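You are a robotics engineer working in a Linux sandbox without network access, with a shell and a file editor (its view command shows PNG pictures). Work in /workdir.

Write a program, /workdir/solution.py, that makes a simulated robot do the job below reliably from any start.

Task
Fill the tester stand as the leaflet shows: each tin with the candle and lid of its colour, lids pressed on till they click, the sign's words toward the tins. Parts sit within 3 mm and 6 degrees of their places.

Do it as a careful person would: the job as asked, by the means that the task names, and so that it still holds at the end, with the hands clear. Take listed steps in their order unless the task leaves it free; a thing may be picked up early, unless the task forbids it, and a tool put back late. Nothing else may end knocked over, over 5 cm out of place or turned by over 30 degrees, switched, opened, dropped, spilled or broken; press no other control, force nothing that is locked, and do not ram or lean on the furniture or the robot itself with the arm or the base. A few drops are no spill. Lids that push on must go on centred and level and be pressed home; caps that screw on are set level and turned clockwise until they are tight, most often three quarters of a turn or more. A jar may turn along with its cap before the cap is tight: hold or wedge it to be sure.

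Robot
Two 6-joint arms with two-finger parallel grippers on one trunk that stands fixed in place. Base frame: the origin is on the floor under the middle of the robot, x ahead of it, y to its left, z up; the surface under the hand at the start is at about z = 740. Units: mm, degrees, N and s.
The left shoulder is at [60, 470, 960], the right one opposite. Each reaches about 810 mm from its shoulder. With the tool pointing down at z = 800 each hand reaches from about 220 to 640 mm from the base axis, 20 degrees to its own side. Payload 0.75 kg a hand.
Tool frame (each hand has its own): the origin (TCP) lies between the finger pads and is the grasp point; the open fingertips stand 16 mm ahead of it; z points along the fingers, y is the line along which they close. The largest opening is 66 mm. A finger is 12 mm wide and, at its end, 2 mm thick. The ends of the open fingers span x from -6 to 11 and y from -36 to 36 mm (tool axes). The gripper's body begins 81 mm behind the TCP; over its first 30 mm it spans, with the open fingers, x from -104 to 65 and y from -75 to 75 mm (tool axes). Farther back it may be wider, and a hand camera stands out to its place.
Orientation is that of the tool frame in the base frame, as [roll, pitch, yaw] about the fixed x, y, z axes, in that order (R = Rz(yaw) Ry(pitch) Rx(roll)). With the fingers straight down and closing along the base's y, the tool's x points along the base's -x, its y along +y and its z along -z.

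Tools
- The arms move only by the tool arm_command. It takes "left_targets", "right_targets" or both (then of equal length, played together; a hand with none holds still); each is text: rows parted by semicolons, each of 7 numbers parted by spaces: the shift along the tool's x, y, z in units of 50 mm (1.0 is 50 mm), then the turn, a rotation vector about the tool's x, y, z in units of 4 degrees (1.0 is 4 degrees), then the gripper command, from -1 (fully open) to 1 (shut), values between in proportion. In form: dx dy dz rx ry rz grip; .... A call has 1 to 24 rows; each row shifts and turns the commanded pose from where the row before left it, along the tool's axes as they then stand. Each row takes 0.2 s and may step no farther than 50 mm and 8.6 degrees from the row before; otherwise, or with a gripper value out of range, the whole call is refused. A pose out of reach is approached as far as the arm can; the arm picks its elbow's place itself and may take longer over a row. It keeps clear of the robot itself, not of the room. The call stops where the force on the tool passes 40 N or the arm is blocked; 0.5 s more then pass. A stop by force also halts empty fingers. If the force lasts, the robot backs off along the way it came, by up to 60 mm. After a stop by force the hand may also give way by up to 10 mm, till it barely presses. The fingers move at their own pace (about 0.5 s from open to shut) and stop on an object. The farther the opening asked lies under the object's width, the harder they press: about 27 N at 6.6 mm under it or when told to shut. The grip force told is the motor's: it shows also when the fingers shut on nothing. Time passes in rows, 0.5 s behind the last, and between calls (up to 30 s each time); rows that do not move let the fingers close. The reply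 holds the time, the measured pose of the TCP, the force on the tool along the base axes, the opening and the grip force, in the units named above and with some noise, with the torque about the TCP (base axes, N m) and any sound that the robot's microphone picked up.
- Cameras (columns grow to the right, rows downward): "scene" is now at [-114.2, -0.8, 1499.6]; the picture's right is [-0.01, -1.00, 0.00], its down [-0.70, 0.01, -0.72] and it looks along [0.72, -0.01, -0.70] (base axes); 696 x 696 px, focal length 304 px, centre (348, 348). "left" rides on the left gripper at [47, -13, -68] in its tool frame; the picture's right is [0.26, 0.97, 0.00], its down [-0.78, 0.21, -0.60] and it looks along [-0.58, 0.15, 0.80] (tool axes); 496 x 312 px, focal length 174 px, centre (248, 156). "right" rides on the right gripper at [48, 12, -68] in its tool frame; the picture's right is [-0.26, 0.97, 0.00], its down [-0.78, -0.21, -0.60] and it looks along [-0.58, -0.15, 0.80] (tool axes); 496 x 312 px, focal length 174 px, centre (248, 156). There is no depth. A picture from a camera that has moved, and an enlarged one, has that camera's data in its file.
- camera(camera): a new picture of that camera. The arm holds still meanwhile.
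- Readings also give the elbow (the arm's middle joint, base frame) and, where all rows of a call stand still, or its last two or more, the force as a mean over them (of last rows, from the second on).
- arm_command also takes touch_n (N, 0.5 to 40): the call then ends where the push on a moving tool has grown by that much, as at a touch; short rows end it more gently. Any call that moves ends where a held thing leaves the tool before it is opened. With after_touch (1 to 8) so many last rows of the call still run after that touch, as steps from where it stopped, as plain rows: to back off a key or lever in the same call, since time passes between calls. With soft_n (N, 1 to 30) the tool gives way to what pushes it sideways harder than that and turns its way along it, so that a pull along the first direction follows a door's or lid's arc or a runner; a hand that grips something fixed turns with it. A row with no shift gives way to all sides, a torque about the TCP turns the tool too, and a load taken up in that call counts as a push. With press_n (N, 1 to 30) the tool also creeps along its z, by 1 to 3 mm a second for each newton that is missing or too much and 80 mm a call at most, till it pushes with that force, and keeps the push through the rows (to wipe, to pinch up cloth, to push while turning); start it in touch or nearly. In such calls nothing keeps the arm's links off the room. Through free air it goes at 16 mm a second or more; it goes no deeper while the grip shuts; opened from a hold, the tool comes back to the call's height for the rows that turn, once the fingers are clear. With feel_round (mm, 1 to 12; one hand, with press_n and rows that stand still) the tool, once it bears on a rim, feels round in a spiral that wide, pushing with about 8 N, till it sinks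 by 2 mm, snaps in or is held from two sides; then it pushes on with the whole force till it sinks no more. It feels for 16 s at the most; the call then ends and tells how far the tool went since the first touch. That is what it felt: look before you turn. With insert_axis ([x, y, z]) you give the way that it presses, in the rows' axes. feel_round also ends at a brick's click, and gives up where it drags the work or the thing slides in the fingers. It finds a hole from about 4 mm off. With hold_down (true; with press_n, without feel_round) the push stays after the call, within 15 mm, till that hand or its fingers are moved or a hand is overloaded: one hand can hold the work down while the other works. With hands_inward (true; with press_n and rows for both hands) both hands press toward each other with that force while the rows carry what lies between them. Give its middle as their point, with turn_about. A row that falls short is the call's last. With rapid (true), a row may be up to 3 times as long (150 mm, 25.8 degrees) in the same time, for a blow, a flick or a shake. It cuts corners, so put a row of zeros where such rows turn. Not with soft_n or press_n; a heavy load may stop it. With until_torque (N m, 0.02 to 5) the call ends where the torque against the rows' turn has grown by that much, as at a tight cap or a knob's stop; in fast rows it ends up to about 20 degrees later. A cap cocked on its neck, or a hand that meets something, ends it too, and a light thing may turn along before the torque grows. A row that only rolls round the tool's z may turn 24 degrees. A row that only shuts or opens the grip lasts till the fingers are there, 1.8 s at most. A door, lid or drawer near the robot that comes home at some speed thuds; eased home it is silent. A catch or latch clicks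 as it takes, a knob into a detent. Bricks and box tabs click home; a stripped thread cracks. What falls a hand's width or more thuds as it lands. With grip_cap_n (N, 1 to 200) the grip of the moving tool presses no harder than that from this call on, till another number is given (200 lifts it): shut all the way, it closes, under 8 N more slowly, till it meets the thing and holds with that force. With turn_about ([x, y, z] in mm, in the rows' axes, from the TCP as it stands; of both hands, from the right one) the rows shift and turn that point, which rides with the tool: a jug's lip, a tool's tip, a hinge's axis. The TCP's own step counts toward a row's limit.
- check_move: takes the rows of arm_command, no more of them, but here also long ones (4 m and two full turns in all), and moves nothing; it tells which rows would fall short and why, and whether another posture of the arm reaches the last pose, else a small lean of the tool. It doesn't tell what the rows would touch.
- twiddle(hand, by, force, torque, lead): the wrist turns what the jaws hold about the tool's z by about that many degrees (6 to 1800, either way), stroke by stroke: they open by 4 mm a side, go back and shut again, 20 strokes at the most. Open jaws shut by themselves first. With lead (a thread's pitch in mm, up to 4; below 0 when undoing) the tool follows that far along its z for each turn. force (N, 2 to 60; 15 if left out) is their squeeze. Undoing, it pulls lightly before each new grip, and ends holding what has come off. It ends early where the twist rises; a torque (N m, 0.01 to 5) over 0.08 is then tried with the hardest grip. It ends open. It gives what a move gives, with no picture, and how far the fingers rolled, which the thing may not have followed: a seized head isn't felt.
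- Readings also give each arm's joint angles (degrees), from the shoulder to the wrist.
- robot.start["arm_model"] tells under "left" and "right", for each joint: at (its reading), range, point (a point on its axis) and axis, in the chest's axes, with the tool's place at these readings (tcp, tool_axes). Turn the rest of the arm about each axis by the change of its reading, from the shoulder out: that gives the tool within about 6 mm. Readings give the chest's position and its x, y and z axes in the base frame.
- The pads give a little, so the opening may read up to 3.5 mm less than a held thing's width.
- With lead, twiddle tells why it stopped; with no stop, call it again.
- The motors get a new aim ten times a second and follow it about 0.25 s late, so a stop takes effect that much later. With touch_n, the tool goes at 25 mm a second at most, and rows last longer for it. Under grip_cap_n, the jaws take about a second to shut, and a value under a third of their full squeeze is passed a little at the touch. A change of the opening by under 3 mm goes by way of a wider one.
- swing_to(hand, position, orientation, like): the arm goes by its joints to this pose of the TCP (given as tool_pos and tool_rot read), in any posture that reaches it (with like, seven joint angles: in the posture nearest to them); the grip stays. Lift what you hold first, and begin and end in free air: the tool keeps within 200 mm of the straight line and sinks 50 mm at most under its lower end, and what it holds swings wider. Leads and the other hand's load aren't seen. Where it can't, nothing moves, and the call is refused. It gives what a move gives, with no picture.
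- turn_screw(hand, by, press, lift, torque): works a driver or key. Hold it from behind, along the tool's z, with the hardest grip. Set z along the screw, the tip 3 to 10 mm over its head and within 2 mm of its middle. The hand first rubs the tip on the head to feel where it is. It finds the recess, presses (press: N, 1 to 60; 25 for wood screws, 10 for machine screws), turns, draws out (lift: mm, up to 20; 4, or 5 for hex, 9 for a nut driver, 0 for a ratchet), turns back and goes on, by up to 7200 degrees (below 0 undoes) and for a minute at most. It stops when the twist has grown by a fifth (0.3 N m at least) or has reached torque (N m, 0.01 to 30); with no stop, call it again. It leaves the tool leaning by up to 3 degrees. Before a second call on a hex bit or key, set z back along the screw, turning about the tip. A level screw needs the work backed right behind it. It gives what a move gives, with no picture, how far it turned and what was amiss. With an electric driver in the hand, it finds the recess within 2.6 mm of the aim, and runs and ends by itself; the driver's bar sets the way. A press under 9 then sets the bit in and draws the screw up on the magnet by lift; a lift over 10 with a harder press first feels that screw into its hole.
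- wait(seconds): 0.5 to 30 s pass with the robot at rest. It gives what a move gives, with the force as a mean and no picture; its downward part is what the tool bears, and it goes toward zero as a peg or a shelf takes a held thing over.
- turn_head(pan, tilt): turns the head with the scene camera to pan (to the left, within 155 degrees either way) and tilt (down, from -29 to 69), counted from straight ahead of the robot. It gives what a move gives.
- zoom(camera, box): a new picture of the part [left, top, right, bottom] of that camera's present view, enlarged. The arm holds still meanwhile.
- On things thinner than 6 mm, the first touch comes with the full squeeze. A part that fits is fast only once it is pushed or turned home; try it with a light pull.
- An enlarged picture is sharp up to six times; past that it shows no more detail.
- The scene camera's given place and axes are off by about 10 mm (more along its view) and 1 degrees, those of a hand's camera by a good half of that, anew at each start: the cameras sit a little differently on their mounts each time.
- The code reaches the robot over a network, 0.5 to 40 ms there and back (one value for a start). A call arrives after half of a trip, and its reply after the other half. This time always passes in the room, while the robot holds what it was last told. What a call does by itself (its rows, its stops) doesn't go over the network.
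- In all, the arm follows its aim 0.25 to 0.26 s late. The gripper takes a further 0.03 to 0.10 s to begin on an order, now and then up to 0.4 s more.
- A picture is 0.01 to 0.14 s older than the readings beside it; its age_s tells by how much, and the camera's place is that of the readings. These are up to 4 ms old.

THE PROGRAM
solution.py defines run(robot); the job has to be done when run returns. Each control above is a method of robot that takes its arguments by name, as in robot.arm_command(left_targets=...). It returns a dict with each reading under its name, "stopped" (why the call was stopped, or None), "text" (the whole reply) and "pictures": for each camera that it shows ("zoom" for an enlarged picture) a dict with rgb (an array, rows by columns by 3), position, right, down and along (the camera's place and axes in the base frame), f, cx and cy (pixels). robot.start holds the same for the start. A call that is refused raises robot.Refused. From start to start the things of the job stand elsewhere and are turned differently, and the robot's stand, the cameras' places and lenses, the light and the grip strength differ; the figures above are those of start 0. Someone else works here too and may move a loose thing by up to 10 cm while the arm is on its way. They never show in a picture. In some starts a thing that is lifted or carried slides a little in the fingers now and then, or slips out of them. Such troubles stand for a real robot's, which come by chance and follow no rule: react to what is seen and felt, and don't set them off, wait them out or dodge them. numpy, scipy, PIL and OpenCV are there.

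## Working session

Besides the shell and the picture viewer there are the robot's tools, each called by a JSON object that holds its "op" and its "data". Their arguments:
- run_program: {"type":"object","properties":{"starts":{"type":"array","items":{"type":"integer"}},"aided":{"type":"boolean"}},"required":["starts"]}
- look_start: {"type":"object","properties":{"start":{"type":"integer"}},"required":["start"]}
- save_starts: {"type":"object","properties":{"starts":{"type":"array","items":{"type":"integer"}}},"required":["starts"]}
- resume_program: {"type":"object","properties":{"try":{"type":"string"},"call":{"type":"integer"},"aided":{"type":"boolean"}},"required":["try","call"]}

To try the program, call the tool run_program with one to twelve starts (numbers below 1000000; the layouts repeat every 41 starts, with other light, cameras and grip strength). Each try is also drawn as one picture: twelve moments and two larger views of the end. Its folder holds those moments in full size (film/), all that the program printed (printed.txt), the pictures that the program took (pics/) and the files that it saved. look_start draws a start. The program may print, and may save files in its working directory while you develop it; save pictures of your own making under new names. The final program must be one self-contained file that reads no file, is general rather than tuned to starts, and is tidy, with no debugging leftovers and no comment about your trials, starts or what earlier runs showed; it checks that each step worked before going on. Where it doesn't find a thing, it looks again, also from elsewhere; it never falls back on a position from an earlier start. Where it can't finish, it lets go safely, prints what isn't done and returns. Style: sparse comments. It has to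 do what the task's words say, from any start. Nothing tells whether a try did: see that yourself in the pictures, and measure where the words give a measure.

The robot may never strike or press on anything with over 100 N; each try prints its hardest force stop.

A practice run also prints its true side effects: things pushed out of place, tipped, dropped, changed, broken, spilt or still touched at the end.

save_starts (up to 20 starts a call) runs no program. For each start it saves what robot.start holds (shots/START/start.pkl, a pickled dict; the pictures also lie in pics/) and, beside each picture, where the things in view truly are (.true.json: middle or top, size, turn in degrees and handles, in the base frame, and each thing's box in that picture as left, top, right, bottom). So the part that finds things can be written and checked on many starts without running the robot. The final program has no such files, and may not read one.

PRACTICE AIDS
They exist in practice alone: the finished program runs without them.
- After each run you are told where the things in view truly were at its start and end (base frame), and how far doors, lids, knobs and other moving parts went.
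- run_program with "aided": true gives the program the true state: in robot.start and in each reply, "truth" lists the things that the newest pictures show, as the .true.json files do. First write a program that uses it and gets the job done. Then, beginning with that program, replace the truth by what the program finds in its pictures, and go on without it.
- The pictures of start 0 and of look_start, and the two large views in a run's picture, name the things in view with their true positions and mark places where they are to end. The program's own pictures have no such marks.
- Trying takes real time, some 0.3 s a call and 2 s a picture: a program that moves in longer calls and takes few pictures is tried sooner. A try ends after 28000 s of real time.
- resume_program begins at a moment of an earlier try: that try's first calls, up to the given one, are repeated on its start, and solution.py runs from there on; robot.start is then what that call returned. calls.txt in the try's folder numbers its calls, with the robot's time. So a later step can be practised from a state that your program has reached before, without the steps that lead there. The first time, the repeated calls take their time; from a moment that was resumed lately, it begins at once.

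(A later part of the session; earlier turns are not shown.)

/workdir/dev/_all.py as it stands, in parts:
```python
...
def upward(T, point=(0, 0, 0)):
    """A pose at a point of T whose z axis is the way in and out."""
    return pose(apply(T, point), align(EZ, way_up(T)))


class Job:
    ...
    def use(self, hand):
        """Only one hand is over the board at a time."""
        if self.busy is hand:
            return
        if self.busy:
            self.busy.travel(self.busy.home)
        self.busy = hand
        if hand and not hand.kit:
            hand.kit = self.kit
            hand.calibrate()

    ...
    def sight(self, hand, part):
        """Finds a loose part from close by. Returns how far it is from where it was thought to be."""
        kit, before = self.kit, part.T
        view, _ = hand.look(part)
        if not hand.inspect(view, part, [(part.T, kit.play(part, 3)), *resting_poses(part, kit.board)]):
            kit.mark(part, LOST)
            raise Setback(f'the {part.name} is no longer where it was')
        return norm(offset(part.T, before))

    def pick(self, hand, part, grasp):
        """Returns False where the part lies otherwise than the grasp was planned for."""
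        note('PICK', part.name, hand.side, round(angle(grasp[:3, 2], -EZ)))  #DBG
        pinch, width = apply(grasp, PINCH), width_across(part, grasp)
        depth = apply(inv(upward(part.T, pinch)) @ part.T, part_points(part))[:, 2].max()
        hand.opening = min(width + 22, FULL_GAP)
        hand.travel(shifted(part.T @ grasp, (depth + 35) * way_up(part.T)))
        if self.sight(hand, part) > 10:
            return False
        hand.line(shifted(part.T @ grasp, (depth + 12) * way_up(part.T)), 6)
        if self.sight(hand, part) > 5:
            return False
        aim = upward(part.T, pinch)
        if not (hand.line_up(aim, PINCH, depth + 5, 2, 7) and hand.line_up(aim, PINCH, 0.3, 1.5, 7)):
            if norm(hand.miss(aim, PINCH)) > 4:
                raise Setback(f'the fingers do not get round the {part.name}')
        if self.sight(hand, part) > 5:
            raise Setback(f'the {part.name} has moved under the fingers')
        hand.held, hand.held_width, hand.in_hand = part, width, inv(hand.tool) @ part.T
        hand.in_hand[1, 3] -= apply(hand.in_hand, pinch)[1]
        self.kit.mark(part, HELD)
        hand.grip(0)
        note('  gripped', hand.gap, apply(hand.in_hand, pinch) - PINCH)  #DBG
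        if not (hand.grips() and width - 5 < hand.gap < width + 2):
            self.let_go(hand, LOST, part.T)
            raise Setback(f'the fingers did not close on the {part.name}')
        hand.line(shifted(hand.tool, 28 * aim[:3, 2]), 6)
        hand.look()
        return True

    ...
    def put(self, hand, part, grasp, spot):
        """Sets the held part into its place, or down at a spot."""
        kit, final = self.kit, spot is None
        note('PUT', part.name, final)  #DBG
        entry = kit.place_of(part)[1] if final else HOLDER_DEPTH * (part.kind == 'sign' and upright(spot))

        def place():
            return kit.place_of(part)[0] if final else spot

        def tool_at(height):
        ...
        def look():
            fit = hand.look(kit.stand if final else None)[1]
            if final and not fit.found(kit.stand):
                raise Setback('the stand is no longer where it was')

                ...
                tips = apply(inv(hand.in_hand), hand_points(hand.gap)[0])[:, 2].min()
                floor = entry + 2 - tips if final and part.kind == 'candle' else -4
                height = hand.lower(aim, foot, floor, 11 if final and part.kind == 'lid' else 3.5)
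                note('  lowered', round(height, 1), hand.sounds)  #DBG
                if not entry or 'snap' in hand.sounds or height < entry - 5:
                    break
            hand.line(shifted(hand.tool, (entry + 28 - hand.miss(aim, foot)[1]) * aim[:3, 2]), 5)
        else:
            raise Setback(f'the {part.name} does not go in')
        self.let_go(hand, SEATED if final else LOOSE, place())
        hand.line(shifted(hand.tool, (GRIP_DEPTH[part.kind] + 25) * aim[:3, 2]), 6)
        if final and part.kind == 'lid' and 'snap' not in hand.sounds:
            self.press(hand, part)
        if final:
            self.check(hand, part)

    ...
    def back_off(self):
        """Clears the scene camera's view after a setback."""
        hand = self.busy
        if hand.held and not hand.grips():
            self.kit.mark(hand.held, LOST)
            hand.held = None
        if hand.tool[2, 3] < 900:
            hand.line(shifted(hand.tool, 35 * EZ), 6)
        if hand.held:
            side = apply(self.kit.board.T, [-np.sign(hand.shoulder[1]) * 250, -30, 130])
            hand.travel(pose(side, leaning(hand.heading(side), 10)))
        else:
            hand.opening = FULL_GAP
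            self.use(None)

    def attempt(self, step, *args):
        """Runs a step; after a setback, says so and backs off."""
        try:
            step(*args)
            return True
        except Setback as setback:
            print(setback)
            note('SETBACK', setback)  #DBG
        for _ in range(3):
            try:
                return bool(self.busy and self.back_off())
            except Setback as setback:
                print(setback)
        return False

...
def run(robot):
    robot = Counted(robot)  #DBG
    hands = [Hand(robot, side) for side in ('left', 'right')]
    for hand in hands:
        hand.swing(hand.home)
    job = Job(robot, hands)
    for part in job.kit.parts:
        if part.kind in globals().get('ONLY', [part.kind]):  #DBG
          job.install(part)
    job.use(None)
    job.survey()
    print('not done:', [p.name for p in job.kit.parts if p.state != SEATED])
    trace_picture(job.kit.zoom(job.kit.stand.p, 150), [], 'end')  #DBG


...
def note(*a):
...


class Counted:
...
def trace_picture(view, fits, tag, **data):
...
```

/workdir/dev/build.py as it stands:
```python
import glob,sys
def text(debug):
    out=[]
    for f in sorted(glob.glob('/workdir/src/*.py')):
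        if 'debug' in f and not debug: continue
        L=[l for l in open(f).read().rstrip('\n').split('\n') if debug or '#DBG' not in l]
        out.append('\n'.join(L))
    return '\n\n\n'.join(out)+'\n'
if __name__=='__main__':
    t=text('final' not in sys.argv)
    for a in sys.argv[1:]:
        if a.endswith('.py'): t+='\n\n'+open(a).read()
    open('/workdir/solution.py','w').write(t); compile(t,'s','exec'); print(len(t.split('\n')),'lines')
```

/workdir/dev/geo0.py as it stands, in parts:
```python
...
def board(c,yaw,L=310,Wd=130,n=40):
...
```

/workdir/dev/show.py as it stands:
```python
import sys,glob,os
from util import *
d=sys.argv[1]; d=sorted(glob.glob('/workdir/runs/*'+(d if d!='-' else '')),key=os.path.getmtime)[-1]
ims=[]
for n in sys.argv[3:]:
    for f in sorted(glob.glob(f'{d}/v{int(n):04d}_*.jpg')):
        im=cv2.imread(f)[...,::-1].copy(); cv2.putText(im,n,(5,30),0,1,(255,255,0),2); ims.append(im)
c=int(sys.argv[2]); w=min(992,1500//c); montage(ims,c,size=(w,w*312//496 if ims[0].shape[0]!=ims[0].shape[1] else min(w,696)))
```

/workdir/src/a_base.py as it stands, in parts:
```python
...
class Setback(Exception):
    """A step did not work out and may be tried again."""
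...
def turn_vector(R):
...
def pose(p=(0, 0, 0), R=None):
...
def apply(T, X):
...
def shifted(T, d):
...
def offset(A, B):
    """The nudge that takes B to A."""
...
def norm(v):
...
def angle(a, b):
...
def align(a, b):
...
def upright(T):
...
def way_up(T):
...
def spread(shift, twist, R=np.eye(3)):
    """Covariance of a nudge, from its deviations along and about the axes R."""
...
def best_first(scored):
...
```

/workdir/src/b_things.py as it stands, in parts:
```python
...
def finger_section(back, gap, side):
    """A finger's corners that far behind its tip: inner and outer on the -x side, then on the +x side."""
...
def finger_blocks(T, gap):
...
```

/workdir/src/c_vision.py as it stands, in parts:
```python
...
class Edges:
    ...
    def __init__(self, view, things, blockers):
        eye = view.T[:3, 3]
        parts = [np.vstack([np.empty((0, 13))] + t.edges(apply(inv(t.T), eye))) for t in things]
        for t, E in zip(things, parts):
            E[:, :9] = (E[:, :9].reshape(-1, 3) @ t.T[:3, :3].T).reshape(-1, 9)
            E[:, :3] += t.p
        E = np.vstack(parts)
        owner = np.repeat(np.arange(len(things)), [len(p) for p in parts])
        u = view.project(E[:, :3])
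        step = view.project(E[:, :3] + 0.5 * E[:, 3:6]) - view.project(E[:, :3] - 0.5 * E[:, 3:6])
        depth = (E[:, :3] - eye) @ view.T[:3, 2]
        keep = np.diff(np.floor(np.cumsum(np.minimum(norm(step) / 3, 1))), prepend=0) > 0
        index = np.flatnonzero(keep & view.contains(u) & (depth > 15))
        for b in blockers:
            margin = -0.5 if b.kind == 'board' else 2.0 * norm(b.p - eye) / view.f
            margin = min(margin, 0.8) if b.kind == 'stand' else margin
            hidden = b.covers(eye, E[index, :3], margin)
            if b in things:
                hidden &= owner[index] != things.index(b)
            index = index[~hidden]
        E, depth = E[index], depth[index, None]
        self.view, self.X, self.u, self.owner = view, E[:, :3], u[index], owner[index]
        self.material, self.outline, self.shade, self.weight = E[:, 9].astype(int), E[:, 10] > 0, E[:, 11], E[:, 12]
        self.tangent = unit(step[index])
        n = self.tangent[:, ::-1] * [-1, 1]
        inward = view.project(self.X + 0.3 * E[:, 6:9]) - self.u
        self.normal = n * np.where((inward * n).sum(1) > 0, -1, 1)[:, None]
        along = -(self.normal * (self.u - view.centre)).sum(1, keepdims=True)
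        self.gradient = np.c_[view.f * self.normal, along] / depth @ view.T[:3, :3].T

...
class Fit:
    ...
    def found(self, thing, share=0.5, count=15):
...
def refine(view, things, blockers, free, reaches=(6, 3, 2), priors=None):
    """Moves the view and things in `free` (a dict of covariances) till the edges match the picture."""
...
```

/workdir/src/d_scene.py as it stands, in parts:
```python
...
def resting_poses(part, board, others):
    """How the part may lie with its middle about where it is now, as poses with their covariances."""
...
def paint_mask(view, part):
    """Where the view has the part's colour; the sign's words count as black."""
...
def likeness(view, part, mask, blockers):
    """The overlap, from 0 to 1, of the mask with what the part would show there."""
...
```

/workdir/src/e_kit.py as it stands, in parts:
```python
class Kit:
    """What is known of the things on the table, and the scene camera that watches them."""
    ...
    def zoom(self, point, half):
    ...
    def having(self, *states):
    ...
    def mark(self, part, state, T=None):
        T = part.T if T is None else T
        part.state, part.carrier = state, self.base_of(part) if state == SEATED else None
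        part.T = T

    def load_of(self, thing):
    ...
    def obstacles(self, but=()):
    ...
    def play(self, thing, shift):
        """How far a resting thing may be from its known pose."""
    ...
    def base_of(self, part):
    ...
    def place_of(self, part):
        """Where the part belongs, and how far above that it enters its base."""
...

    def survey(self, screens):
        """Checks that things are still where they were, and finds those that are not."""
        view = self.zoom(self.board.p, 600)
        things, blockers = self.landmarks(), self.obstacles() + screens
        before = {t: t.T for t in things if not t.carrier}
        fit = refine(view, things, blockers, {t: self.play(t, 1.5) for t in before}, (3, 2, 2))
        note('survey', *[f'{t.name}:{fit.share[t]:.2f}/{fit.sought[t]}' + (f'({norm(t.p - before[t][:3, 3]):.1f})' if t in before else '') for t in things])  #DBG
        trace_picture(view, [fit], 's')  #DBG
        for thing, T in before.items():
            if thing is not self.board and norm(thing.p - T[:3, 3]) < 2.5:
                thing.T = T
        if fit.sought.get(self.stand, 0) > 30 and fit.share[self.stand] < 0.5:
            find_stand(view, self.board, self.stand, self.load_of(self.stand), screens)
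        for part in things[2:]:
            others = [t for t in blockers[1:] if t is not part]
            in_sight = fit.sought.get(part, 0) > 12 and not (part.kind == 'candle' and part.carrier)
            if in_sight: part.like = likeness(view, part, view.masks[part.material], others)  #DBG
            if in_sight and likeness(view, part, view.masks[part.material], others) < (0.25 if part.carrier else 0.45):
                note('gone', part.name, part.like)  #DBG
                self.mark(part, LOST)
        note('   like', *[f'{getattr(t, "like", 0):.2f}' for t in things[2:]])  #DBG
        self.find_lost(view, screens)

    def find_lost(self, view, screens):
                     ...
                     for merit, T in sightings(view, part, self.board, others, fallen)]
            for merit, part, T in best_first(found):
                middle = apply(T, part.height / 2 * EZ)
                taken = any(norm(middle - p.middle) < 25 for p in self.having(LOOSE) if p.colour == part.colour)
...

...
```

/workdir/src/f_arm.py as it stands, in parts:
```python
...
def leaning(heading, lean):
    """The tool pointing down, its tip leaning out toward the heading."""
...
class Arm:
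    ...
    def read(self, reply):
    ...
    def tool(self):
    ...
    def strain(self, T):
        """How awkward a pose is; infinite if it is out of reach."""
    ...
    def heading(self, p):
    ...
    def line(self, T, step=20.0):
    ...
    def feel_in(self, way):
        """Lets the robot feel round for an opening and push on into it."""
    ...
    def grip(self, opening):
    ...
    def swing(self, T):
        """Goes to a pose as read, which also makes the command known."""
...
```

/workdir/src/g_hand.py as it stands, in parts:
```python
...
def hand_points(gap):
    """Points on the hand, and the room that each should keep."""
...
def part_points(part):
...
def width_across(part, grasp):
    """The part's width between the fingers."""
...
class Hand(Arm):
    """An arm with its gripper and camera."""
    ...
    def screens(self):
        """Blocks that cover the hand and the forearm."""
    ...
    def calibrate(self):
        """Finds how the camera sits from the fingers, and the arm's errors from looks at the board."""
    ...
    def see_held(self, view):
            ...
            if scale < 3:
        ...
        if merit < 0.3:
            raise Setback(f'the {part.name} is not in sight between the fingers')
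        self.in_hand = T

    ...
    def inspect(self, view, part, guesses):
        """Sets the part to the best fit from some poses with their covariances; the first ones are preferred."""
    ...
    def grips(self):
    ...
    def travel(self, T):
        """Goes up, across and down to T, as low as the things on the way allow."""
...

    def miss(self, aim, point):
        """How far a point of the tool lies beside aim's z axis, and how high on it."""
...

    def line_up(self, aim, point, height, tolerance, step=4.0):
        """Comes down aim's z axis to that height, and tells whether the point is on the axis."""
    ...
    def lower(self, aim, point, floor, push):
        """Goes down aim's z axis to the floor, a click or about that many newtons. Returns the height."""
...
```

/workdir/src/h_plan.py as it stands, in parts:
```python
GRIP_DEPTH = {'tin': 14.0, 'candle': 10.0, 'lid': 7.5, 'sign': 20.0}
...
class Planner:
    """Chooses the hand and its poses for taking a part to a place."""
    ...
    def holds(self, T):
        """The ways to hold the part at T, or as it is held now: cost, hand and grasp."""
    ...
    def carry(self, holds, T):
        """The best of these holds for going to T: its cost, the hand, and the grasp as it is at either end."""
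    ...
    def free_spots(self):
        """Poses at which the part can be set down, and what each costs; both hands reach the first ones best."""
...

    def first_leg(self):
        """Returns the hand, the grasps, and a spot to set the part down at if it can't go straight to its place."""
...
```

```bash
cd /workdir; python3 - <<'E'
def sub(f,a,b):
    t=open('src/'+f).read(); assert t.count(a)==1,(f,a,t.count(a))
    open('src/'+f,'w').write(t.replace(a,b))
sub('c_vision.py',"""margin = min(margin, 0.8) if b.kind == 'stand' else margin""","""margin = min(margin, 0.8) if b.kind == 'stand' or b.carrier else margin""")
sub('e_kit.py','''    def survey(self, screens):''','''    def misfit(self, part):
        """How far a part lies beside and above its place, and by what angle it is turned from there."""
        T = inv(self.place_of(part)[0]) @ part.T
        return norm(T[:2, 3]), T[2, 3], norm(turn_vector(T)) if part is self.sign else angle(T[:3, 2], EZ)

    def ready_for(self, part):
        base = self.base_of(part)
        before = self.rounds['candle', part.colour] if part.kind == 'lid' else base
        return base is self.stand or before.state == SEATED

    def survey(self, screens):''')
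sub('e_kit.py','''            if in_sight: part.like = likeness(view, part, view.masks[part.material], others)  #DBG
            if in_sight and likeness(view, part, view.masks[part.material], others) < (0.25 if part.carrier else 0.45):
                note('gone', part.name, part.like)  #DBG
                self.mark(part, LOST)
''','''            part.like = likeness(view, part, paint_mask(view, part), others) if in_sight else -1  #DBG
            least = 0.25 if part.carrier or part is self.sign else 0.45
            if in_sight and likeness(view, part, paint_mask(view, part), others) < least:
                note('gone', part.name, part.like)  #DBG
                self.mark(part, LOST)
''')
sub('e_kit.py','''        T = part.T if T is None else T
''','''        T = part.T if T is None else T
        for load in self.load_of(part) if state == LOST else []:
            self.mark(load, LOST)
''')
sub('e_kit.py','''            for merit, part, T in best_first(found):
''','''            for part in filter(self.ready_for, self.having(LOST)):
                part.T = self.place_of(part)[0]
                fit = refine(view, [part], others, {part: spread(1, 1)}, (3, 2))
                rest = [t for t in others if t is not self.base_of(part) and t.carrier is not self.base_of(part)]
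                found.append((fit.merit(part) * likeness(view, part, paint_mask(view, part), rest), part, part.T))
                note('in place?', part.name, found[-1][0])  #DBG
            for merit, part, T in best_first(found):
''')
E
grep -n "def likeness" -A12 src/d_scene.py
```

```text
152:def likeness(view, part, mask, blockers):
153-    """The overlap, from 0 to 1, of the mask with what the part would show there."""
154-    u, X = window(view, part, 8)
155-    eye = view.T[:3, 3]
156-    near = part.hides(eye, X, 6.0)
157-    X, seen = X[near], sample(mask, u).ravel()[near] > 0.5
158-    drawn = part.painted(eye, X)
159-    shows = drawn | ~part.hides(eye, X)
160-    for b in blockers:
161-        shows &= ~b.hides(eye, X - (100 + part.radius) * unit(X - eye))
162-    return (drawn & seen & shows).sum() / max(((drawn | seen) & shows).sum(), 0.25 * drawn.sum(), 1)
163-
164-
```

```bash
cd /workdir; python3 - <<'E'
def sub(f,a,b):
    t=open('src/'+f).read(); assert t.count(a)==1,(f,a,t.count(a))
    open('src/'+f,'w').write(t.replace(a,b))
t=open('src/e_kit.py').read()
a=t.index("            for part in filter(self.ready_for, self.having(LOST)):"); b=t.index("            for merit, part, T in best_first(found):")
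open('src/e_kit.py','w').write(t[:a]+t[b:])
sub('h_plan.py','''    def first_leg(self):''','''    def way_down(self):
        """Returns the grasp and the spot for setting the held part down."""
        ways = [(*self.carry(self.holds(None), spot), spot) for _, spot in self.free_spots()]
        cost, _, _, grasp, spot = min(ways, key=lambda w: w[0], default=[np.inf] * 5)
        if cost == np.inf:
            raise Setback(f'there is nowhere to set the {self.part.name} down')
        return grasp, spot

    def first_leg(self):''')
sub('g_hand.py','''    def miss(self, aim, point):''','''    def over(self, p):
        """An easy pose with the fingertips at p, and its strain."""
        poses = [(lean, pose(p, leaning(self.heading(p), lean)) @ pose(-PINCH)) for lean in range(0, 60, 5)]
        return min(((self.strain(T) + ((lean - 10) / 22) ** 2, T) for lean, T in poses), key=lambda o: o[0])

    def miss(self, aim, point):''')
E
cat > src/i_job.py <<'E'
def upward(T, point=(0, 0, 0)):
    """A pose at a point of T whose z axis is the way in and out."""
    return pose(apply(T, point), align(EZ, way_up(T)))


class Job:
    def __init__(self, robot, hands):
        self.hands, self.busy = hands, None
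        self.kit = Kit(robot)

    def use(self, hand):
        """Only one hand is over the board at a time."""
        if self.busy is hand:
            return
        if self.busy:
            self.busy.travel(self.busy.home)
        self.busy = hand
        if hand and not hand.kit:
            hand.kit = self.kit
            hand.calibrate()

    def visit(self, p):
        """Brings the hand that reaches it best to a point."""
        hand = min(self.hands, key=lambda h: h.over(p)[0] + (h is not self.busy))
        self.use(hand)
        hand.opening = FULL_GAP
        hand.travel(hand.over(p)[1])
        return hand

    def survey(self):
        self.kit.survey([block for hand in self.hands for block in hand.screens()])

    def scout(self, part):
        """Looks for a part with the hands out of the way, then with their cameras from several places."""
        kit = self.kit
        note('SCOUT', part.name)  #DBG
        if self.busy:
            self.use(None)
            self.survey()
        if part.state == LOST:
            self.finish(self.visit(apply(kit.place_of(part)[0], (part.height + 30) * EZ + (part.kind == 'candle') * 9 * EZ)), part)
        for x, y in ((-330, 30), (-150, 100), (-120, -90), (120, -90), (150, 100), (330, 30)):
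            if part.state == LOST:
                hand = self.visit(apply(kit.board.T, [x, y, 170]))
                kit.find_lost(hand.look()[0], finger_blocks(hand.tool, hand.gap))

    def sight(self, hand, part):
        """Finds a loose part from close by. Returns how far it is from where it was thought to be."""
        kit, before = self.kit, part.T
        view, _ = hand.look(part)
        guesses = [(part.T, kit.play(part, 3)), *resting_poses(part, kit.board, kit.obstacles([part]))]
        if not hand.inspect(view, part, guesses):
            kit.mark(part, LOST)
            raise Setback(f'the {part.name} is no longer where it was')
        if part is kit.sign and kit.holder and norm(part.p - kit.holder.p) < 12 and angle(part.axis, EZ) < 3:
            kit.holder.T = part.T
        return norm(offset(part.T, before))

    def pick(self, hand, part, grasp):
        """Returns False where the part lies otherwise than the grasp was planned for."""
        note('PICK', part.name, hand.side, round(angle(grasp[:3, 2], -EZ)))  #DBG
        pinch, width = apply(grasp, PINCH), width_across(part, grasp)
        depth = apply(inv(upward(part.T, pinch)) @ part.T, part_points(part))[:, 2].max()
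        hand.opening = min(width + 22, FULL_GAP)
        hand.travel(shifted(part.T @ grasp, (depth + 35) * way_up(part.T)))
        if self.sight(hand, part) > 10:
            return False
        hand.line(shifted(part.T @ grasp, (depth + 12) * way_up(part.T)), 6)
        if self.sight(hand, part) > 5:
            return False
        aim = upward(part.T, pinch)
        if not (hand.line_up(aim, PINCH, depth + 5, 2, 7) and hand.line_up(aim, PINCH, 0.3, 1.5, 7)):
            if norm(hand.miss(aim, PINCH)) > 4:
                raise Setback(f'the fingers do not get round the {part.name}')
        if self.sight(hand, part) > 5:
            raise Setback(f'the {part.name} has moved under the fingers')
        hand.held, hand.held_width, hand.in_hand = part, width, inv(hand.tool) @ part.T
        hand.in_hand[1, 3] -= apply(hand.in_hand, pinch)[1]
        self.kit.mark(part, HELD)
        hand.grip(0)
        note('  gripped', hand.gap, apply(hand.in_hand, pinch) - PINCH)  #DBG
        if not (hand.grips() and width - 5 < hand.gap < width + 2):
            self.let_go(hand, LOST, part.T)
            raise Setback(f'the fingers did not close on the {part.name}')
        hand.line(shifted(hand.tool, 28 * aim[:3, 2]), 6)
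        hand.look()
        return True

    def let_go(self, hand, state, T):
        hand.grip(max(hand.gap, hand.held_width - 1) + 8)
        self.kit.mark(hand.held, state, T)
        hand.held = None

    def put(self, hand, part, grasp, spot):
        """Sets the held part into its place, or down at a spot."""
        kit, final = self.kit, spot is None
        note('PUT', part.name, final)  #DBG
        entry = kit.place_of(part)[1] if final else HOLDER_DEPTH * (part.kind == 'sign' and upright(spot))

        def place():
            return kit.place_of(part)[0] if final else spot

        def tool_at(height):
            T = place()
            R = T[:3, :3] @ grasp[:3, :3] @ hand.in_hand[:3, :3]
            R = T if part.kind == 'sign' else align(R[:, 2], T[:3, 2]) @ R
            return pose(T[:3, 3] + height * way_up(T), R) @ inv(hand.in_hand)

        def look():
            fit = hand.look(kit.stand if final else None)[1]
            if final and not fit.found(kit.stand):
                raise Setback('the stand is no longer where it was')

        hand.travel(tool_at(entry + 28))
        look()
        for attempt in range(4):
            hand.line(tool_at(entry + 12), 5)
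            look()
            aim, foot = upward(place()), hand.in_hand[:3, 3]
            askew = norm(offset(hand.tool, tool_at(0))[3:])
            note('  askew', offset(hand.tool, tool_at(0))[3:])  #DBG
            if askew < 2 + attempt and hand.line_up(aim, foot, entry + 3, 0.8 + 0.2 * attempt if entry else 3):
                if self.insert(hand, part, aim, entry):
                    break
            hand.line(shifted(hand.tool, (entry + 28 - hand.miss(aim, foot)[1]) * aim[:3, 2]), 5)
        else:
            raise Setback(f'the {part.name} does not go in')
        self.let_go(hand, SEATED if final else LOOSE, place())
        hand.line(shifted(hand.tool, (GRIP_DEPTH[part.kind] + 25) * aim[:3, 2]), 6)
        if final:
            self.finish(hand, part, 'snap' in hand.sounds)

    def insert(self, hand, part, aim, entry):
        """Lowers the part till it bears, and tells whether it has got past the rim at that height."""
        foot, hand.sounds = hand.in_hand[:3, 3], ''
        tips = apply(inv(hand.in_hand), hand_points(hand.gap)[0])[:, 2].min()
        height = hand.lower(aim, foot, entry + 2 - tips if entry and part.kind == 'candle' else -4, 3.5)
        if not entry:
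            return True
        if height > entry - 5 and part.kind != 'candle':
            hand.feel_in(-aim[:3, 2])
            height = hand.miss(aim, foot)[1]
            note('  felt', hand.rt, height)  #DBG
        if height < entry - 5 and part.kind == 'lid':
            hand.lower(aim, foot, -4, 12)
        note('  lowered', round(height, 1), hand.sounds)  #DBG
        return height < entry - 5 or 'snap' in hand.sounds

    def finish(self, hand, part, clicked=False):
        """Looks whether the part sits in its place, and presses it home if need be."""
        kit = self.kit
        for presses in range(3):
            place = kit.place_of(part)[0]
            kit.mark(part, SEATED, place)
            view, _ = hand.look(kit.stand)
            found = hand.inspect(view, part, [(place, spread([0.5, 0.5, 0.1], 0.1)), (place, spread(3, [4, 4, 1]))])
            aside, height, askew = kit.misfit(part)
            note('  CHECK', part.name, found, np.round([aside, height, askew], 1))  #DBG
            if not found or aside > 3 or askew > 6 or height > kit.place_of(part)[1] - 4:
                break
            home = height < (6 if part.kind == 'candle' else 2)
            if home and (clicked or presses == 2 or part.kind != 'lid'):
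                part.T = place @ pose(apply(inv(place), part.p) * [1, 1, 0] * min(1, 0.6 / aside))
                return
            if presses < 2:
                clicked |= self.press(hand, part)
        kit.mark(part, LOOSE if found else LOST)

    def press(self, hand, part):
        """Pushes on the middle of a part with the shut fingers, and tells whether it clicked."""
        note('PRESS', part.name)  #DBG
        aim = upward(part.T, part.height * EZ)
        corners = finger_section(0, 0, 1)[::2]
        tip = corners[(apply(hand.tool, corners) @ aim[:3, 2]).argmin()]
        hand.opening, hand.sounds = 1, ''
        hand.line(shifted(hand.tool, apply(aim, 16 * EZ) - apply(hand.tool, tip)), 5)
        hand.line_up(aim, tip, 6, 1.5)
        hand.lower(aim, tip, -5 - self.kit.misfit(part)[1], 16 if part.kind == 'lid' else 5)
        hand.line(shifted(hand.tool, 30 * aim[:3, 2]), 6)
        hand.grip(FULL_GAP)
        return 'snap' in hand.sounds

    def back_off(self):
        """Clears the scene camera's view after a setback."""
        hand = self.busy
        if hand.held and not hand.grips():
            self.kit.mark(hand.held, LOST)
            hand.held = None
        if hand.tool[2, 3] < 900:
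            hand.line(shifted(hand.tool, 35 * EZ), 6)
        if hand.held:
            hand.travel(hand.over(apply(self.kit.board.T, [-np.sign(hand.shoulder[1]) * 250, -30, 130]))[1])
        else:
            hand.opening = FULL_GAP
            self.use(None)

    def attempt(self, step, *args):
        """Runs a step; after a setback, says so and backs off."""
        try:
            return step(*args)
        except Setback as setback:
            print(setback)
            note('SETBACK', setback)  #DBG
        for _ in range(3):
            try:
                return self.busy and self.back_off()
            except Setback as setback:
                print(setback)

    def advance(self, part):
        kit = self.kit
        self.survey()
        if part.state == LOST:
            self.scout(part)
        elif part.state == LOOSE and np.all(np.less(kit.misfit(part), [3, kit.place_of(part)[1] - 4, 6])):
            self.finish(self.visit(apply(part.T, (part.height + 35) * EZ)), part)
        if part.state == LOST:
            raise Setback(f'the {part.name} is not in sight')
        if part.state != SEATED and kit.ready_for(part):
            hand, take, put, spot = Planner(kit, self.hands, part).first_leg()
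            self.use(hand)
            if part.state == HELD or self.pick(hand, part, take):
                self.put(hand, part, put, spot)

    def set_down(self, part):
        self.put(self.busy, part, *Planner(self.kit, self.hands, part).way_down())

    def fill(self):
        kit = self.kit
        for _ in range(3):
            for part in kit.parts:
                for _ in range(8):
                    if part.state != SEATED and kit.ready_for(part):
                        self.attempt(self.advance, part)
                for _ in range(3):
                    if part.state == HELD:
                        self.attempt(self.set_down, part)
                if part.state == HELD:
                    self.let_go(self.busy, LOST, part.T)
            self.attempt(self.use, None)
            self.attempt(self.survey)
            if kit.having(SEATED) == kit.parts:
                return
            if _CALLS[0] > 900: return  #DBG


def run(robot):
    robot = Counted(robot)  #DBG
    hands = [Hand(robot, side) for side in ('left', 'right')]
    for hand in hands:
        hand.swing(hand.home)
    job = Job(robot, hands)
    job.kit.parts = [p for p in job.kit.parts if p.kind in globals().get('ONLY', [p.kind])]  #DBG
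    job.fill()
    print('not done:', [p.name for p in job.kit.parts if p.state != SEATED])
    trace_picture(job.kit.zoom(job.kit.stand.p, 150), [], 'end')  #DBG
E
cd dev; python3 build.py
```

```text
1727 lines
```

{"op": "run_program", "data": {"starts": [0,3,20,24], "aided": true}}

```text
start 0: the program ran to its end; ended at 436 s after 377 calls; force stops 0; side effects: none; picture: runs/025_start0/film.png
truly, at the start (base frame, mm): tester stand middle [540.0, -70.0, 761.0], turned -90.0 degrees; pink tester tin middle [573.0, 108.0, 767.0], turned 111.0 degrees; pink tester candle middle [408.0, 17.0, 764.0], turned -32.0 degrees; purple tester tin middle [362.0, -82.0, 763.0], turned -15.0 degrees; purple tester candle middle [550.0, 195.0, 764.0], turned -101.0 degrees; green tester tin middle [446.0, 189.0, 767.0], turned 72.0 degrees; green tester candle middle [444.0, -95.0, 764.0], turned 9.0 degrees; scent sign middle [465.0, -238.0, 786.0], turned -90.0 degrees; pink tester lid middle [388.0, -218.0, 755.0], turned 96.0 degrees; purple tester lid middle [643.0, -244.0, 755.0], turned 69.0 degrees; green tester lid middle [623.0, -404.0, 751.0], turned 121.0 degrees; grey kit board middle [515.0, -70.0, 752.0], turned -90.0 degrees
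truly, at the end (base frame, mm): tester stand middle [540.0, -70.0, 761.0], turned -90.0 degrees; pink tester tin middle [527.0, -2.0, 779.0], turned 133.0 degrees; pink tester candle middle [527.0, -2.0, 779.0], turned -18.0 degrees; purple tester tin middle [527.0, -70.0, 779.0], turned -86.0 degrees; purple tester candle middle [527.0, -70.0, 779.0], turned -135.0 degrees; green tester tin middle [527.0, -137.0, 779.0], turned 101.0 degrees; green tester candle middle [526.0, -138.0, 779.0], turned -1.0 degrees; scent sign middle [576.0, -70.0, 794.0], turned -90.0 degrees; pink tester lid middle [527.0, -2.0, 793.0], turned -172.0 degrees; purple tester lid middle [527.0, -70.0, 793.0], turned 90.0 degrees; green tester lid middle [527.0, -137.0, 793.0], turned -175.0 degrees; brown shipping carton left bottom flap middle [390.0, -760.0, 749.0], turned to 0.0 degrees (shut 90.0, open 0.0); brown shipping carton front bottom flap middle [386.0, -795.0, 742.0], turned to 0.0 degrees (shut 90.0, open 0.0); purple t-shirt middle [565.0, 602.0, 773.0], its own corners (two of the hem, then the upper outer ends) [[539.0, 558.0, 775.0], [530.0, 581.0, 741.0], [572.0, 642.0, 741.0], [590.0, 485.0, 751.0]], the middle of its top edge [628.0, 595.0, 742.0], 18% lying open; brown shipping carton left wall middle [480.0, -760.0, 749.0], turned to 2.0 degrees (shut 90.0, open 0.0); brown shipping carton middle [480.0, -795.0, 742.0], turned -90.0 degrees
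truly, parts that move: brown shipping carton left bottom flap turns from 90 (shut) to 0 (open) degrees: 0 at the start, 0 to 0 on the way, 0 at the end; brown shipping carton front bottom flap turns from 90 (shut) to 0 (open) degrees: 0 at the start, 0 to 0 on the way, 0 at the end; brown shipping carton left wall turns from 90 (shut) to 0 (open) degrees: 2 at the start, 2 to 2 on the way, 2 at the end; brown shipping carton left top flap turns from 90 (shut) to 0 (open) degrees: 0 at the start, 0 to 0 on the way, 0 at the end
the pink tin is no longer where it was
not done: []

start 3: the program ran to its end; ended at 413 s after 354 calls; force stops 0; side effects: none; picture: runs/025_start3/film.png
truly, at the start (base frame, mm): tester stand middle [540.0, -20.0, 761.0], turned -90.0 degrees; pink tester tin middle [417.0, 79.0, 767.0], turned -77.0 degrees; pink tester candle middle [334.0, 160.0, 755.0], turned 7.0 degrees; purple tester tin middle [633.0, -95.0, 767.0], turned 173.0 degrees; purple tester candle middle [610.0, 289.0, 764.0], turned -165.0 degrees; green tester tin middle [639.0, 194.0, 767.0], turned 148.0 degrees; green tester candle middle [502.0, 309.0, 760.0], turned -132.0 degrees; scent sign middle [465.0, -188.0, 786.0], turned -90.0 degrees; pink tester lid middle [448.0, -383.0, 746.0], turned -102.0 degrees; purple tester lid middle [435.0, -43.0, 755.0], turned 35.0 degrees; green tester lid middle [371.0, -157.0, 752.0], turned 75.0 degrees; grey kit board middle [515.0, -20.0, 752.0], turned -90.0 degrees
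truly, at the end (base frame, mm): tester stand middle [540.0, -20.0, 761.0], turned -90.0 degrees; pink tester tin middle [527.0, 48.0, 779.0], turned -72.0 degrees; pink tester candle middle [527.0, 49.0, 779.0], turned 74.0 degrees; purple tester tin middle [527.0, -19.0, 779.0], turned 171.0 degrees; purple tester candle middle [527.0, -19.0, 779.0], turned -152.0 degrees; green tester tin middle [527.0, -87.0, 779.0], turned 85.0 degrees; green tester candle middle [526.0, -88.0, 779.0], turned 149.0 degrees; scent sign middle [576.0, -20.0, 794.0], turned -89.0 degrees; pink tester lid middle [527.0, 48.0, 793.0], turned -164.0 degrees; purple tester lid middle [527.0, -19.0, 793.0], turned 55.0 degrees; green tester lid middle [527.0, -87.0, 793.0], turned -17.0 degrees; brown shipping carton left bottom flap middle [390.0, -710.0, 749.0], turned to 0.0 degrees (shut 90.0, open 0.0); brown shipping carton front bottom flap middle [386.0, -745.0, 742.0], turned to 0.0 degrees (shut 90.0, open 0.0); brown shipping carton left wall middle [480.0, -710.0, 749.0], turned to 2.0 degrees (shut 90.0, open 0.0); purple t-shirt middle [565.0, 652.0, 773.0], its own corners (two of the hem, then the upper outer ends) [[539.0, 608.0, 775.0], [530.0, 631.0, 741.0], [572.0, 692.0, 741.0], [590.0, 535.0, 751.0]], the middle of its top edge [628.0, 645.0, 742.0], 18% lying open; brown shipping carton left top flap middle [570.0, -710.0, 749.0], turned to 0.0 degrees (shut 90.0, open 0.0)
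truly, parts that move: brown shipping carton left bottom flap turns from 90 (shut) to 0 (open) degrees: 0 at the start, 0 to 0 on the way, 0 at the end; brown shipping carton front bottom flap turns from 90 (shut) to 0 (open) degrees: 0 at the start, 0 to 0 on the way, 0 at the end; brown shipping carton left wall turns from 90 (shut) to 0 (open) degrees: 2 at the start, 2 to 2 on the way, 2 at the end; brown shipping carton left top flap turns from 90 (shut) to 0 (open) degrees: 0 at the start, 0 to 0 on the way, 0 at the end
not done: []

start 20: the program ran to its end; ended at 454 s after 349 calls; force stops 0; side effects: none; picture: runs/025_start20/film.png
truly, at the start (base frame, mm): tester stand middle [550.0, -8.0, 761.0], turned 21.0 degrees; pink tester tin middle [657.0, 158.0, 764.0], turned 179.0 degrees; pink tester candle middle [625.0, 287.0, 764.0], turned 33.0 degrees; purple tester tin middle [361.0, 218.0, 763.0], turned 131.0 degrees; purple tester candle middle [495.0, 456.0, 755.0], turned -120.0 degrees; green tester tin middle [525.0, 263.0, 767.0], turned 103.0 degrees; green tester candle middle [336.0, 59.0, 755.0], turned -175.0 degrees; scent sign middle [465.0, -138.0, 786.0], turned -90.0 degrees; pink tester lid middle [469.0, -211.0, 755.0], turned -178.0 degrees; purple tester lid middle [536.0, 132.0, 755.0], turned -140.0 degrees; green tester lid middle [516.0, -366.0, 746.0], turned -150.0 degrees; grey kit board middle [515.0, 30.0, 752.0], turned -90.0 degrees
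truly, at the end (base frame, mm): tester stand middle [549.0, -7.0, 761.0], turned 21.0 degrees; pink tester tin middle [490.0, -45.0, 779.0], turned -169.0 degrees; purple tester tin middle [554.0, -20.0, 779.0], turned -146.0 degrees; green tester tin middle [617.0, 5.0, 779.0], turned -22.0 degrees; green tester candle middle [618.0, 6.0, 779.0], turned -67.0 degrees; scent sign middle [536.0, 27.0, 794.0], turned 21.0 degrees; pink tester lid middle [490.0, -45.0, 793.0], turned 169.0 degrees; purple tester lid middle [554.0, -20.0, 793.0], turned -77.0 degrees; green tester lid middle [617.0, 5.0, 793.0], turned -15.0 degrees; brown shipping carton left bottom flap middle [390.0, -660.0, 749.0], turned to 0.0 degrees (shut 90.0, open 0.0); brown shipping carton front bottom flap middle [386.0, -695.0, 742.0], turned to 0.0 degrees (shut 90.0, open 0.0); brown shipping carton left wall middle [480.0, -660.0, 749.0], turned to 2.0 degrees (shut 90.0, open 0.0); brown shipping carton middle [480.0, -695.0, 742.0], turned -90.0 degrees; purple t-shirt middle [565.0, 702.0, 773.0], its own corners (two of the hem, then the upper outer ends) [[539.0, 658.0, 775.0], [530.0, 681.0, 741.0], [572.0, 742.0, 741.0], [590.0, 585.0, 751.0]], the middle of its top edge [628.0, 695.0, 742.0], 18% lying open; brown shipping carton back bottom flap middle [386.0, -865.0, 752.0], turned to 0.0 degrees (shut 90.0, open 0.0); brown shipping carton left top flap middle [570.0, -660.0, 749.0], turned to 0.0 degrees (shut 90.0, open 0.0)
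truly, parts that move: brown shipping carton left bottom flap turns from 90 (shut) to 0 (open) degrees: 0 at the start, 0 to 0 on the way, 0 at the end; brown shipping carton front bottom flap turns from 90 (shut) to 0 (open) degrees: 0 at the start, 0 to 0 on the way, 0 at the end; brown shipping carton left wall turns from 90 (shut) to 0 (open) degrees: 2 at the start, 2 to 2 on the way, 2 at the end; brown shipping carton back bottom flap turns from 90 (shut) to 0 (open) degrees: 0 at the start, 0 to 0 on the way, 0 at the end; brown shipping carton left top flap turns from 90 (shut) to 0 (open) degrees: 0 at the start, 0 to 0 on the way, 0 at the end
not done: []

start 24: the program ran to its end; ended at 740 s after 586 calls; force stops 0; side effects: none; picture: runs/025_start24/film.png
truly, at the start (base frame, mm): tester stand middle [540.0, 30.0, 761.0], turned -90.0 degrees; pink tester tin middle [340.0, 200.0, 758.0], turned -5.0 degrees; pink tester candle middle [448.0, 210.0, 764.0], turned 63.0 degrees; purple tester tin middle [606.0, 357.0, 763.0], turned -24.0 degrees; purple tester candle middle [406.0, 71.0, 764.0], turned 5.0 degrees; green tester tin middle [510.0, 410.0, 758.0], turned 159.0 degrees; green tester candle middle [624.0, 203.0, 764.0], turned -43.0 degrees; scent sign middle [465.0, -138.0, 786.0], turned -90.0 degrees; pink tester lid middle [423.0, -44.0, 755.0], turned -179.0 degrees; purple tester lid middle [479.0, -224.0, 755.0], turned 101.0 degrees; green tester lid middle [611.0, -244.0, 755.0], turned -164.0 degrees; grey kit board middle [515.0, 30.0, 752.0], turned -90.0 degrees
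truly, at the end (base frame, mm): tester stand middle [542.0, 32.0, 761.0], turned -90.0 degrees; pink tester tin middle [528.0, 99.0, 779.0], turned 42.0 degrees; purple tester tin middle [528.0, 31.0, 779.0], turned -105.0 degrees; purple tester candle middle [528.0, 31.0, 779.0], turned -12.0 degrees; green tester tin middle [528.0, -36.0, 779.0], turned 30.0 degrees; scent sign middle [467.0, -137.0, 786.0], turned -90.0 degrees; pink tester lid middle [528.0, 99.0, 793.0], turned -163.0 degrees; purple tester lid middle [528.0, 31.0, 793.0], turned 34.0 degrees; green tester lid middle [528.0, -36.0, 793.0], turned -144.0 degrees; brown shipping carton left bottom flap middle [390.0, -660.0, 749.0], turned to 0.0 degrees (shut 90.0, open 0.0); brown shipping carton front bottom flap middle [386.0, -695.0, 742.0], turned to 0.0 degrees (shut 90.0, open 0.0); brown shipping carton left wall middle [480.0, -660.0, 749.0], turned to 2.0 degrees (shut 90.0, open 0.0); purple t-shirt middle [565.0, 702.0, 773.0], its own corners (two of the hem, then the upper outer ends) [[539.0, 658.0, 775.0], [530.0, 681.0, 741.0], [572.0, 742.0, 741.0], [590.0, 585.0, 751.0]], the middle of its top edge [628.0, 695.0, 742.0], 18% lying open; brown shipping carton left top flap middle [570.0, -660.0, 749.0], turned to 0.0 degrees (shut 90.0, open 0.0); brown shipping carton back bottom flap middle [386.0, -865.0, 752.0], turned to 0.0 degrees (shut 90.0, open 0.0); brown shipping carton front top flap middle [574.0, -695.0, 742.0], turned to 0.0 degrees (shut 90.0, open 0.0)
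truly, parts that move: brown shipping carton left bottom flap turns from 90 (shut) to 0 (open) degrees: 0 at the start, 0 to 0 on the way, 0 at the end; brown shipping carton front bottom flap turns from 90 (shut) to 0 (open) degrees: 0 at the start, 0 to 0 on the way, 0 at the end; brown shipping carton left wall turns from 90 (shut) to 0 (open) degrees: 2 at the start, 2 to 2 on the way, 2 at the end; brown shipping carton back bottom flap turns from 90 (shut) to 0 (open) degrees: 0 at the start, 0 to 0 on the way, 0 at the end; brown shipping carton left top flap turns from 90 (shut) to 0 (open) degrees: 0 at the start, 0 to 0 on the way, 0 at the end; brown shipping carton front top flap turns from 90 (shut) to 0 (open) degrees: 0 at the start, 0 to 0 on the way, 0 at the end
the sign does not go in
no hand can take the sign to its place
no hand can take the sign to its place
no hand can take the sign to its place
no hand can take the sign to its place
no hand can take the sign to its place
no hand can take the sign to its place
no hand can take the sign to its place
the sign is not in sight between the fingers
no hand can take the sign to its place
no hand can take the sign to its place
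no hand can take the sign to its place
no hand can take the sign to its place
no hand can take the sign to its place
no hand can take the sign to its place
no hand can take the sign to its place
the sign does not go in
the sign does not go in
no hand can take the sign to its place
no hand can take the sign to its place
no hand can take the sign to its place
no hand can take the sign to its place
no hand can take the sign to its place
no hand can take the sign to its place
no hand can take the sign to its place
not done: ['sign']
```

```bash
cd /workdir; n=$(grep -m1 "PICK sign" runs/025_start24/out.txt | tr -d '[]' | cut -d' ' -f1); python3 dev/brief.py 025_start24 $n $((n+85)) mv,mount,inspect,found,like,survey | cut -c1-280
```

```text
268 PICK sign right 45
270 look r [-1.2 0.8 -0.2 -0.2 0.5 -0.1] 409 0.93 sign [2.5 0.8 0 0 0 0.4] 77 0.96
272 look r [-0.1 0.3 0.3 0 -0.1 -0.1] 457 0.97 sign [0 0.4 0 0 0 -0.4] 88 0.99
272 line_up 0.5 0.7 8.2; -0.4 0.5 -0.2; -0.4 0.5 24.5; 0.4 -0.4 18.3; -0.1 0.4 9.7; -0.6 0.9 2.8; -0.3 1.6 -0.8; -0.2 2.0 -3.2; -1.8 -2.0 -3.8; 0.9 0.2 -2.2;
281 look r [-0.1 -0.7 -0.6 0.1 -0.1 -0] 418 0.94 sign [0.2 -0.8 0 0 0 0.5] 86 0.88
282 gripped 54.8 [-1.57 0 -1.92]
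284 held [-0.1 -0.8 0.3 0.3 0.1 -0.1] [0.93, 0.92] loose [-0.1 -1 0.6 1.6 0.1 0.4]
284 look r [0 -0.1 0.3 -0.1 0 0] 387 0.97
284 PUT sign False
287 held [0.4 0.2 -2.3 -0.5 2.5 -0] [0.59, 0.62, 0.5] loose [0.4 0.2 -2.3 -0.5 2.5 -0]
287 look r [-1 1.2 0.7 -0.1 0.2 0] 355 0.85
289 held [0.3 0.6 -2 -0.1 0.3 0.1] [0.69, 0.63, 0.56] loose [0.5 0.8 -2.7 -1 1.6 -0.1]
289 look r [0.3 0.4 -0.4 0 0.1 0] 294 0.95
289 askew [0.07 -0.12 -0.12]
289 line_up -0.5 2.2 9.8; 0.4 -0.2 6.8; 0.5 -0.5 4.2; 0.8 -1.3 2.8; 0.8 -1.3 2.7; 1.2 -0.8 2.1; 0.8 -0.9 1.8; 0.5 -1.1 1.7; -0.0 -1.8 3.1;
301 held [0.3 -0.5 -1.8 0 -0.8 0.2] [0.6, 0.58, 0.47] loose [0.6 -0.3 -2.6 -0.1 3.1 0.1]
301 look r [0.3 0.4 -0.2 0.1 0.1 0] 299 0.95
301 askew [-0.17 1.07 -0.15]
301 line_up -0.8 1.7 10.0; -0.7 0.1 6.5; 0.6 -0.5 3.3; 1.1 -0.9 3.8; 1.4 -0.7 4.1; 2.2 -0.7 4.3; 2.6 -0.5 4.2; 3.0 -0.7 4.5; 3.4 -0.2 4.5;
313 held [0.2 -0.4 -0.9 0 -0.5 0.1] [0.56, 0.49, 0.52] loose [0 -0.5 -0.7 0.3 -4.9 0.1]
313 look r [-0.9 0.1 0.2 0.1 0.1 -0] 305 0.95
313 askew [0.43 0.87 -0.19]
313 line_up -1.1 2.5 9.9; -0.3 0.5 5.2; 1.7 -0.8 5.3; 2.1 -0.9 5.4; 2.8 -0.9 6.3; 3.2 -0.4 6.6; 3.3 -0.1 6.5; 3.4 0.2 6.9; 3.4 0.5 7.4;
325 held [-0.1 -0.1 1.5 1.7 2.9 0.1] [0.49, 0.62, 0.55] loose [-0.1 -0.1 1.5 1.7 2.9 0.1]
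325 look r [0.1 -0.1 0.1 0 0 0] 328 0.95
325 askew [1.38 -2.87 1.34]
325 line_up 0.1 -0.1 8.0; 0.7 -0.1 4.4; 1.6 -0.1 4.3; 3.7 -0.2 4.6; 4.0 -0.2 5.1; 4.2 0.6 5.3; 2.2 1.2 5.1; 1.9 1.2 5.7; 2.0 1.3 5.8;
335 SETBACK the sign does not go in
339 SETBACK no hand can take the sign to its place
342 SETBACK no hand can take the sign to its place
345 SETBACK no hand can take the sign to its place
348 SETBACK no hand can take the sign to its place
351 SETBACK no hand can take the sign to its place
```

View /workdir/runs/025_start0/film.png

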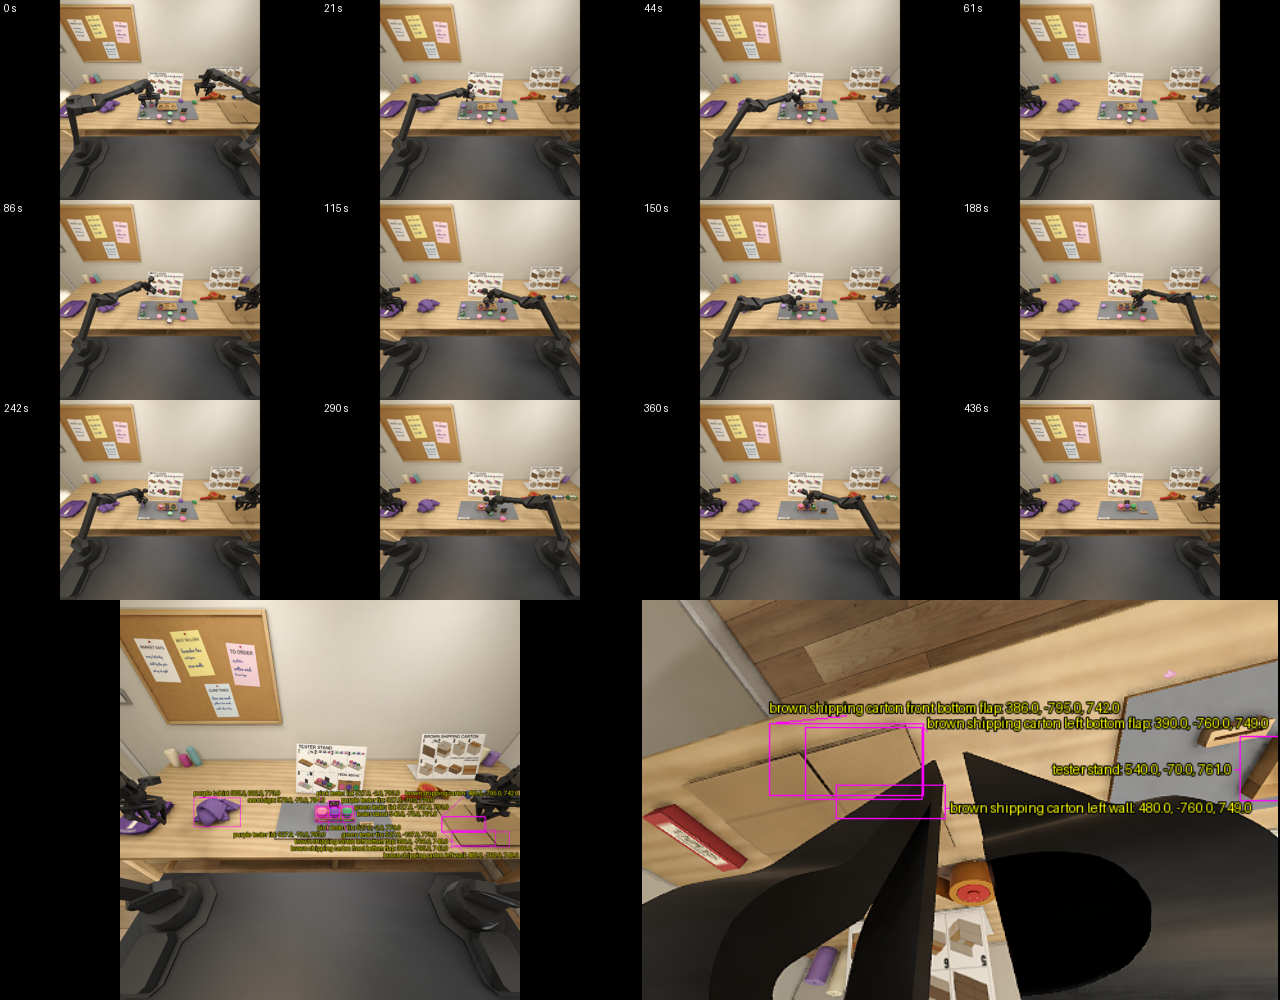

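```bash
cd /workdir/dev; python3 show.py 025_start24 2 284 287 289 313; python3 brief.py 025_start24 284 299 mount,inspect,found,like,survey,look,held,line_up | cut -c1-200
```

```text
284 PUT sign False
286 mv r [422.4 1.7 779.5] err [-0.9 0.1 0.4 0 0 0] F [-3 -6 2] gap 54.8 ++---+ lag [0.16 -0.2 -0.66 -0.92 -0.15 0.54] q [67 51 -16 -58 52 -70]
288 mv r [423.3 2 762.8] err [-1.3 0.6 -0.4 0.1 0.1 -0.1] F [-3 -6 2] gap 54.8 -+-+-- lag [-0.18 -0.25 -0.62 -0.35 -0.1 -0.2] q [66 53 -16 -56 50 -71]
289 askew [0.07 -0.12 -0.12]
290 mv r [426.1 2.4 759.4] err [0 0 0 0 0 0] F [-1 -2 1] gap 54.8 ..... lag [-0.22 -0.26 0.06 -0.73 -0.2 0.08] q [66 53 -16 -57 49 -71]
291 mv r [426.4 2.3 756.8] err [0 0 0 0 0 0] F [0 1 1] gap 54.8 ..... lag [-0.19 -0.14 0.03 -0.65 -0.15 0.15] q [66 53 -16 -57 49 -70]
292 mv r [427.3 2.1 755.2] err [0 0 0 0 0 0] F [-1 1 4] gap 54.8 ..... lag [-0.14 0.05 0.02 -0.48 -0.19 0.23] q [66 54 -16 -58 48 -70]
293 mv r [427.3 2.1 755.1] err [0 0 0 0 0 0] F [-2 -7 6] gap 54.8 ..... lag [0.28 0.27 -0.51 -0.16 0.26 0.21] q [66 54 -16 -58 48 -70]
294 mv r [427 2.2 754.8] err [0 0 0 0 0 0] F [-2 -5 4] gap 54.8 ..... lag [-0.17 -0.56 -0.5 -0.07 0.43 0.2] q [66 54 -16 -57 48 -71]
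295 mv r [426.9 1.7 754.6] err [0 0 0 0 0 0] F [-1 -2 2] gap 54.8 ..... lag [-0.16 -1.1 -0.41 -0.16 0.55 0.33] q [66 54 -17 -57 49 -72]
296 mv r [427 1.4 754.6] err [0 0 0 0 0 0] F [2 6 -0] gap 54.8 ..... lag [-0.17 -1.85 0.38 -0.27 0.5 0.33] q [66 54 -17 -57 49 -72]
297 mv r [427.4 1.3 755.2] err [0 0 0 0 0 0] F [-1 -1 10] gap 54.8 ..... lag [0.37 0.52 0.32 -0.27 -0.46 0.92] q [66 54 -16 -58 49 -69]
298 mv r [427.3 1.4 754.9] err [0 0 0 0 0 0] F [-4 -11 11] gap 54.8 ..... lag [0.47 0.8 -0.67 0.16 -0.07 0.49] q [66 54 -16 -58 49 -69]
299 mv r [424.5 3.8 777.4] err [-2.8 2.2 0.4 0.3 0.3 0.5] F [4 7 -5] gap 54.8 .-+++- lag [0.25 -2.6 -0.05 -0.46 0.72 0.02] q [66 51 -15 -56 49 -72]
```

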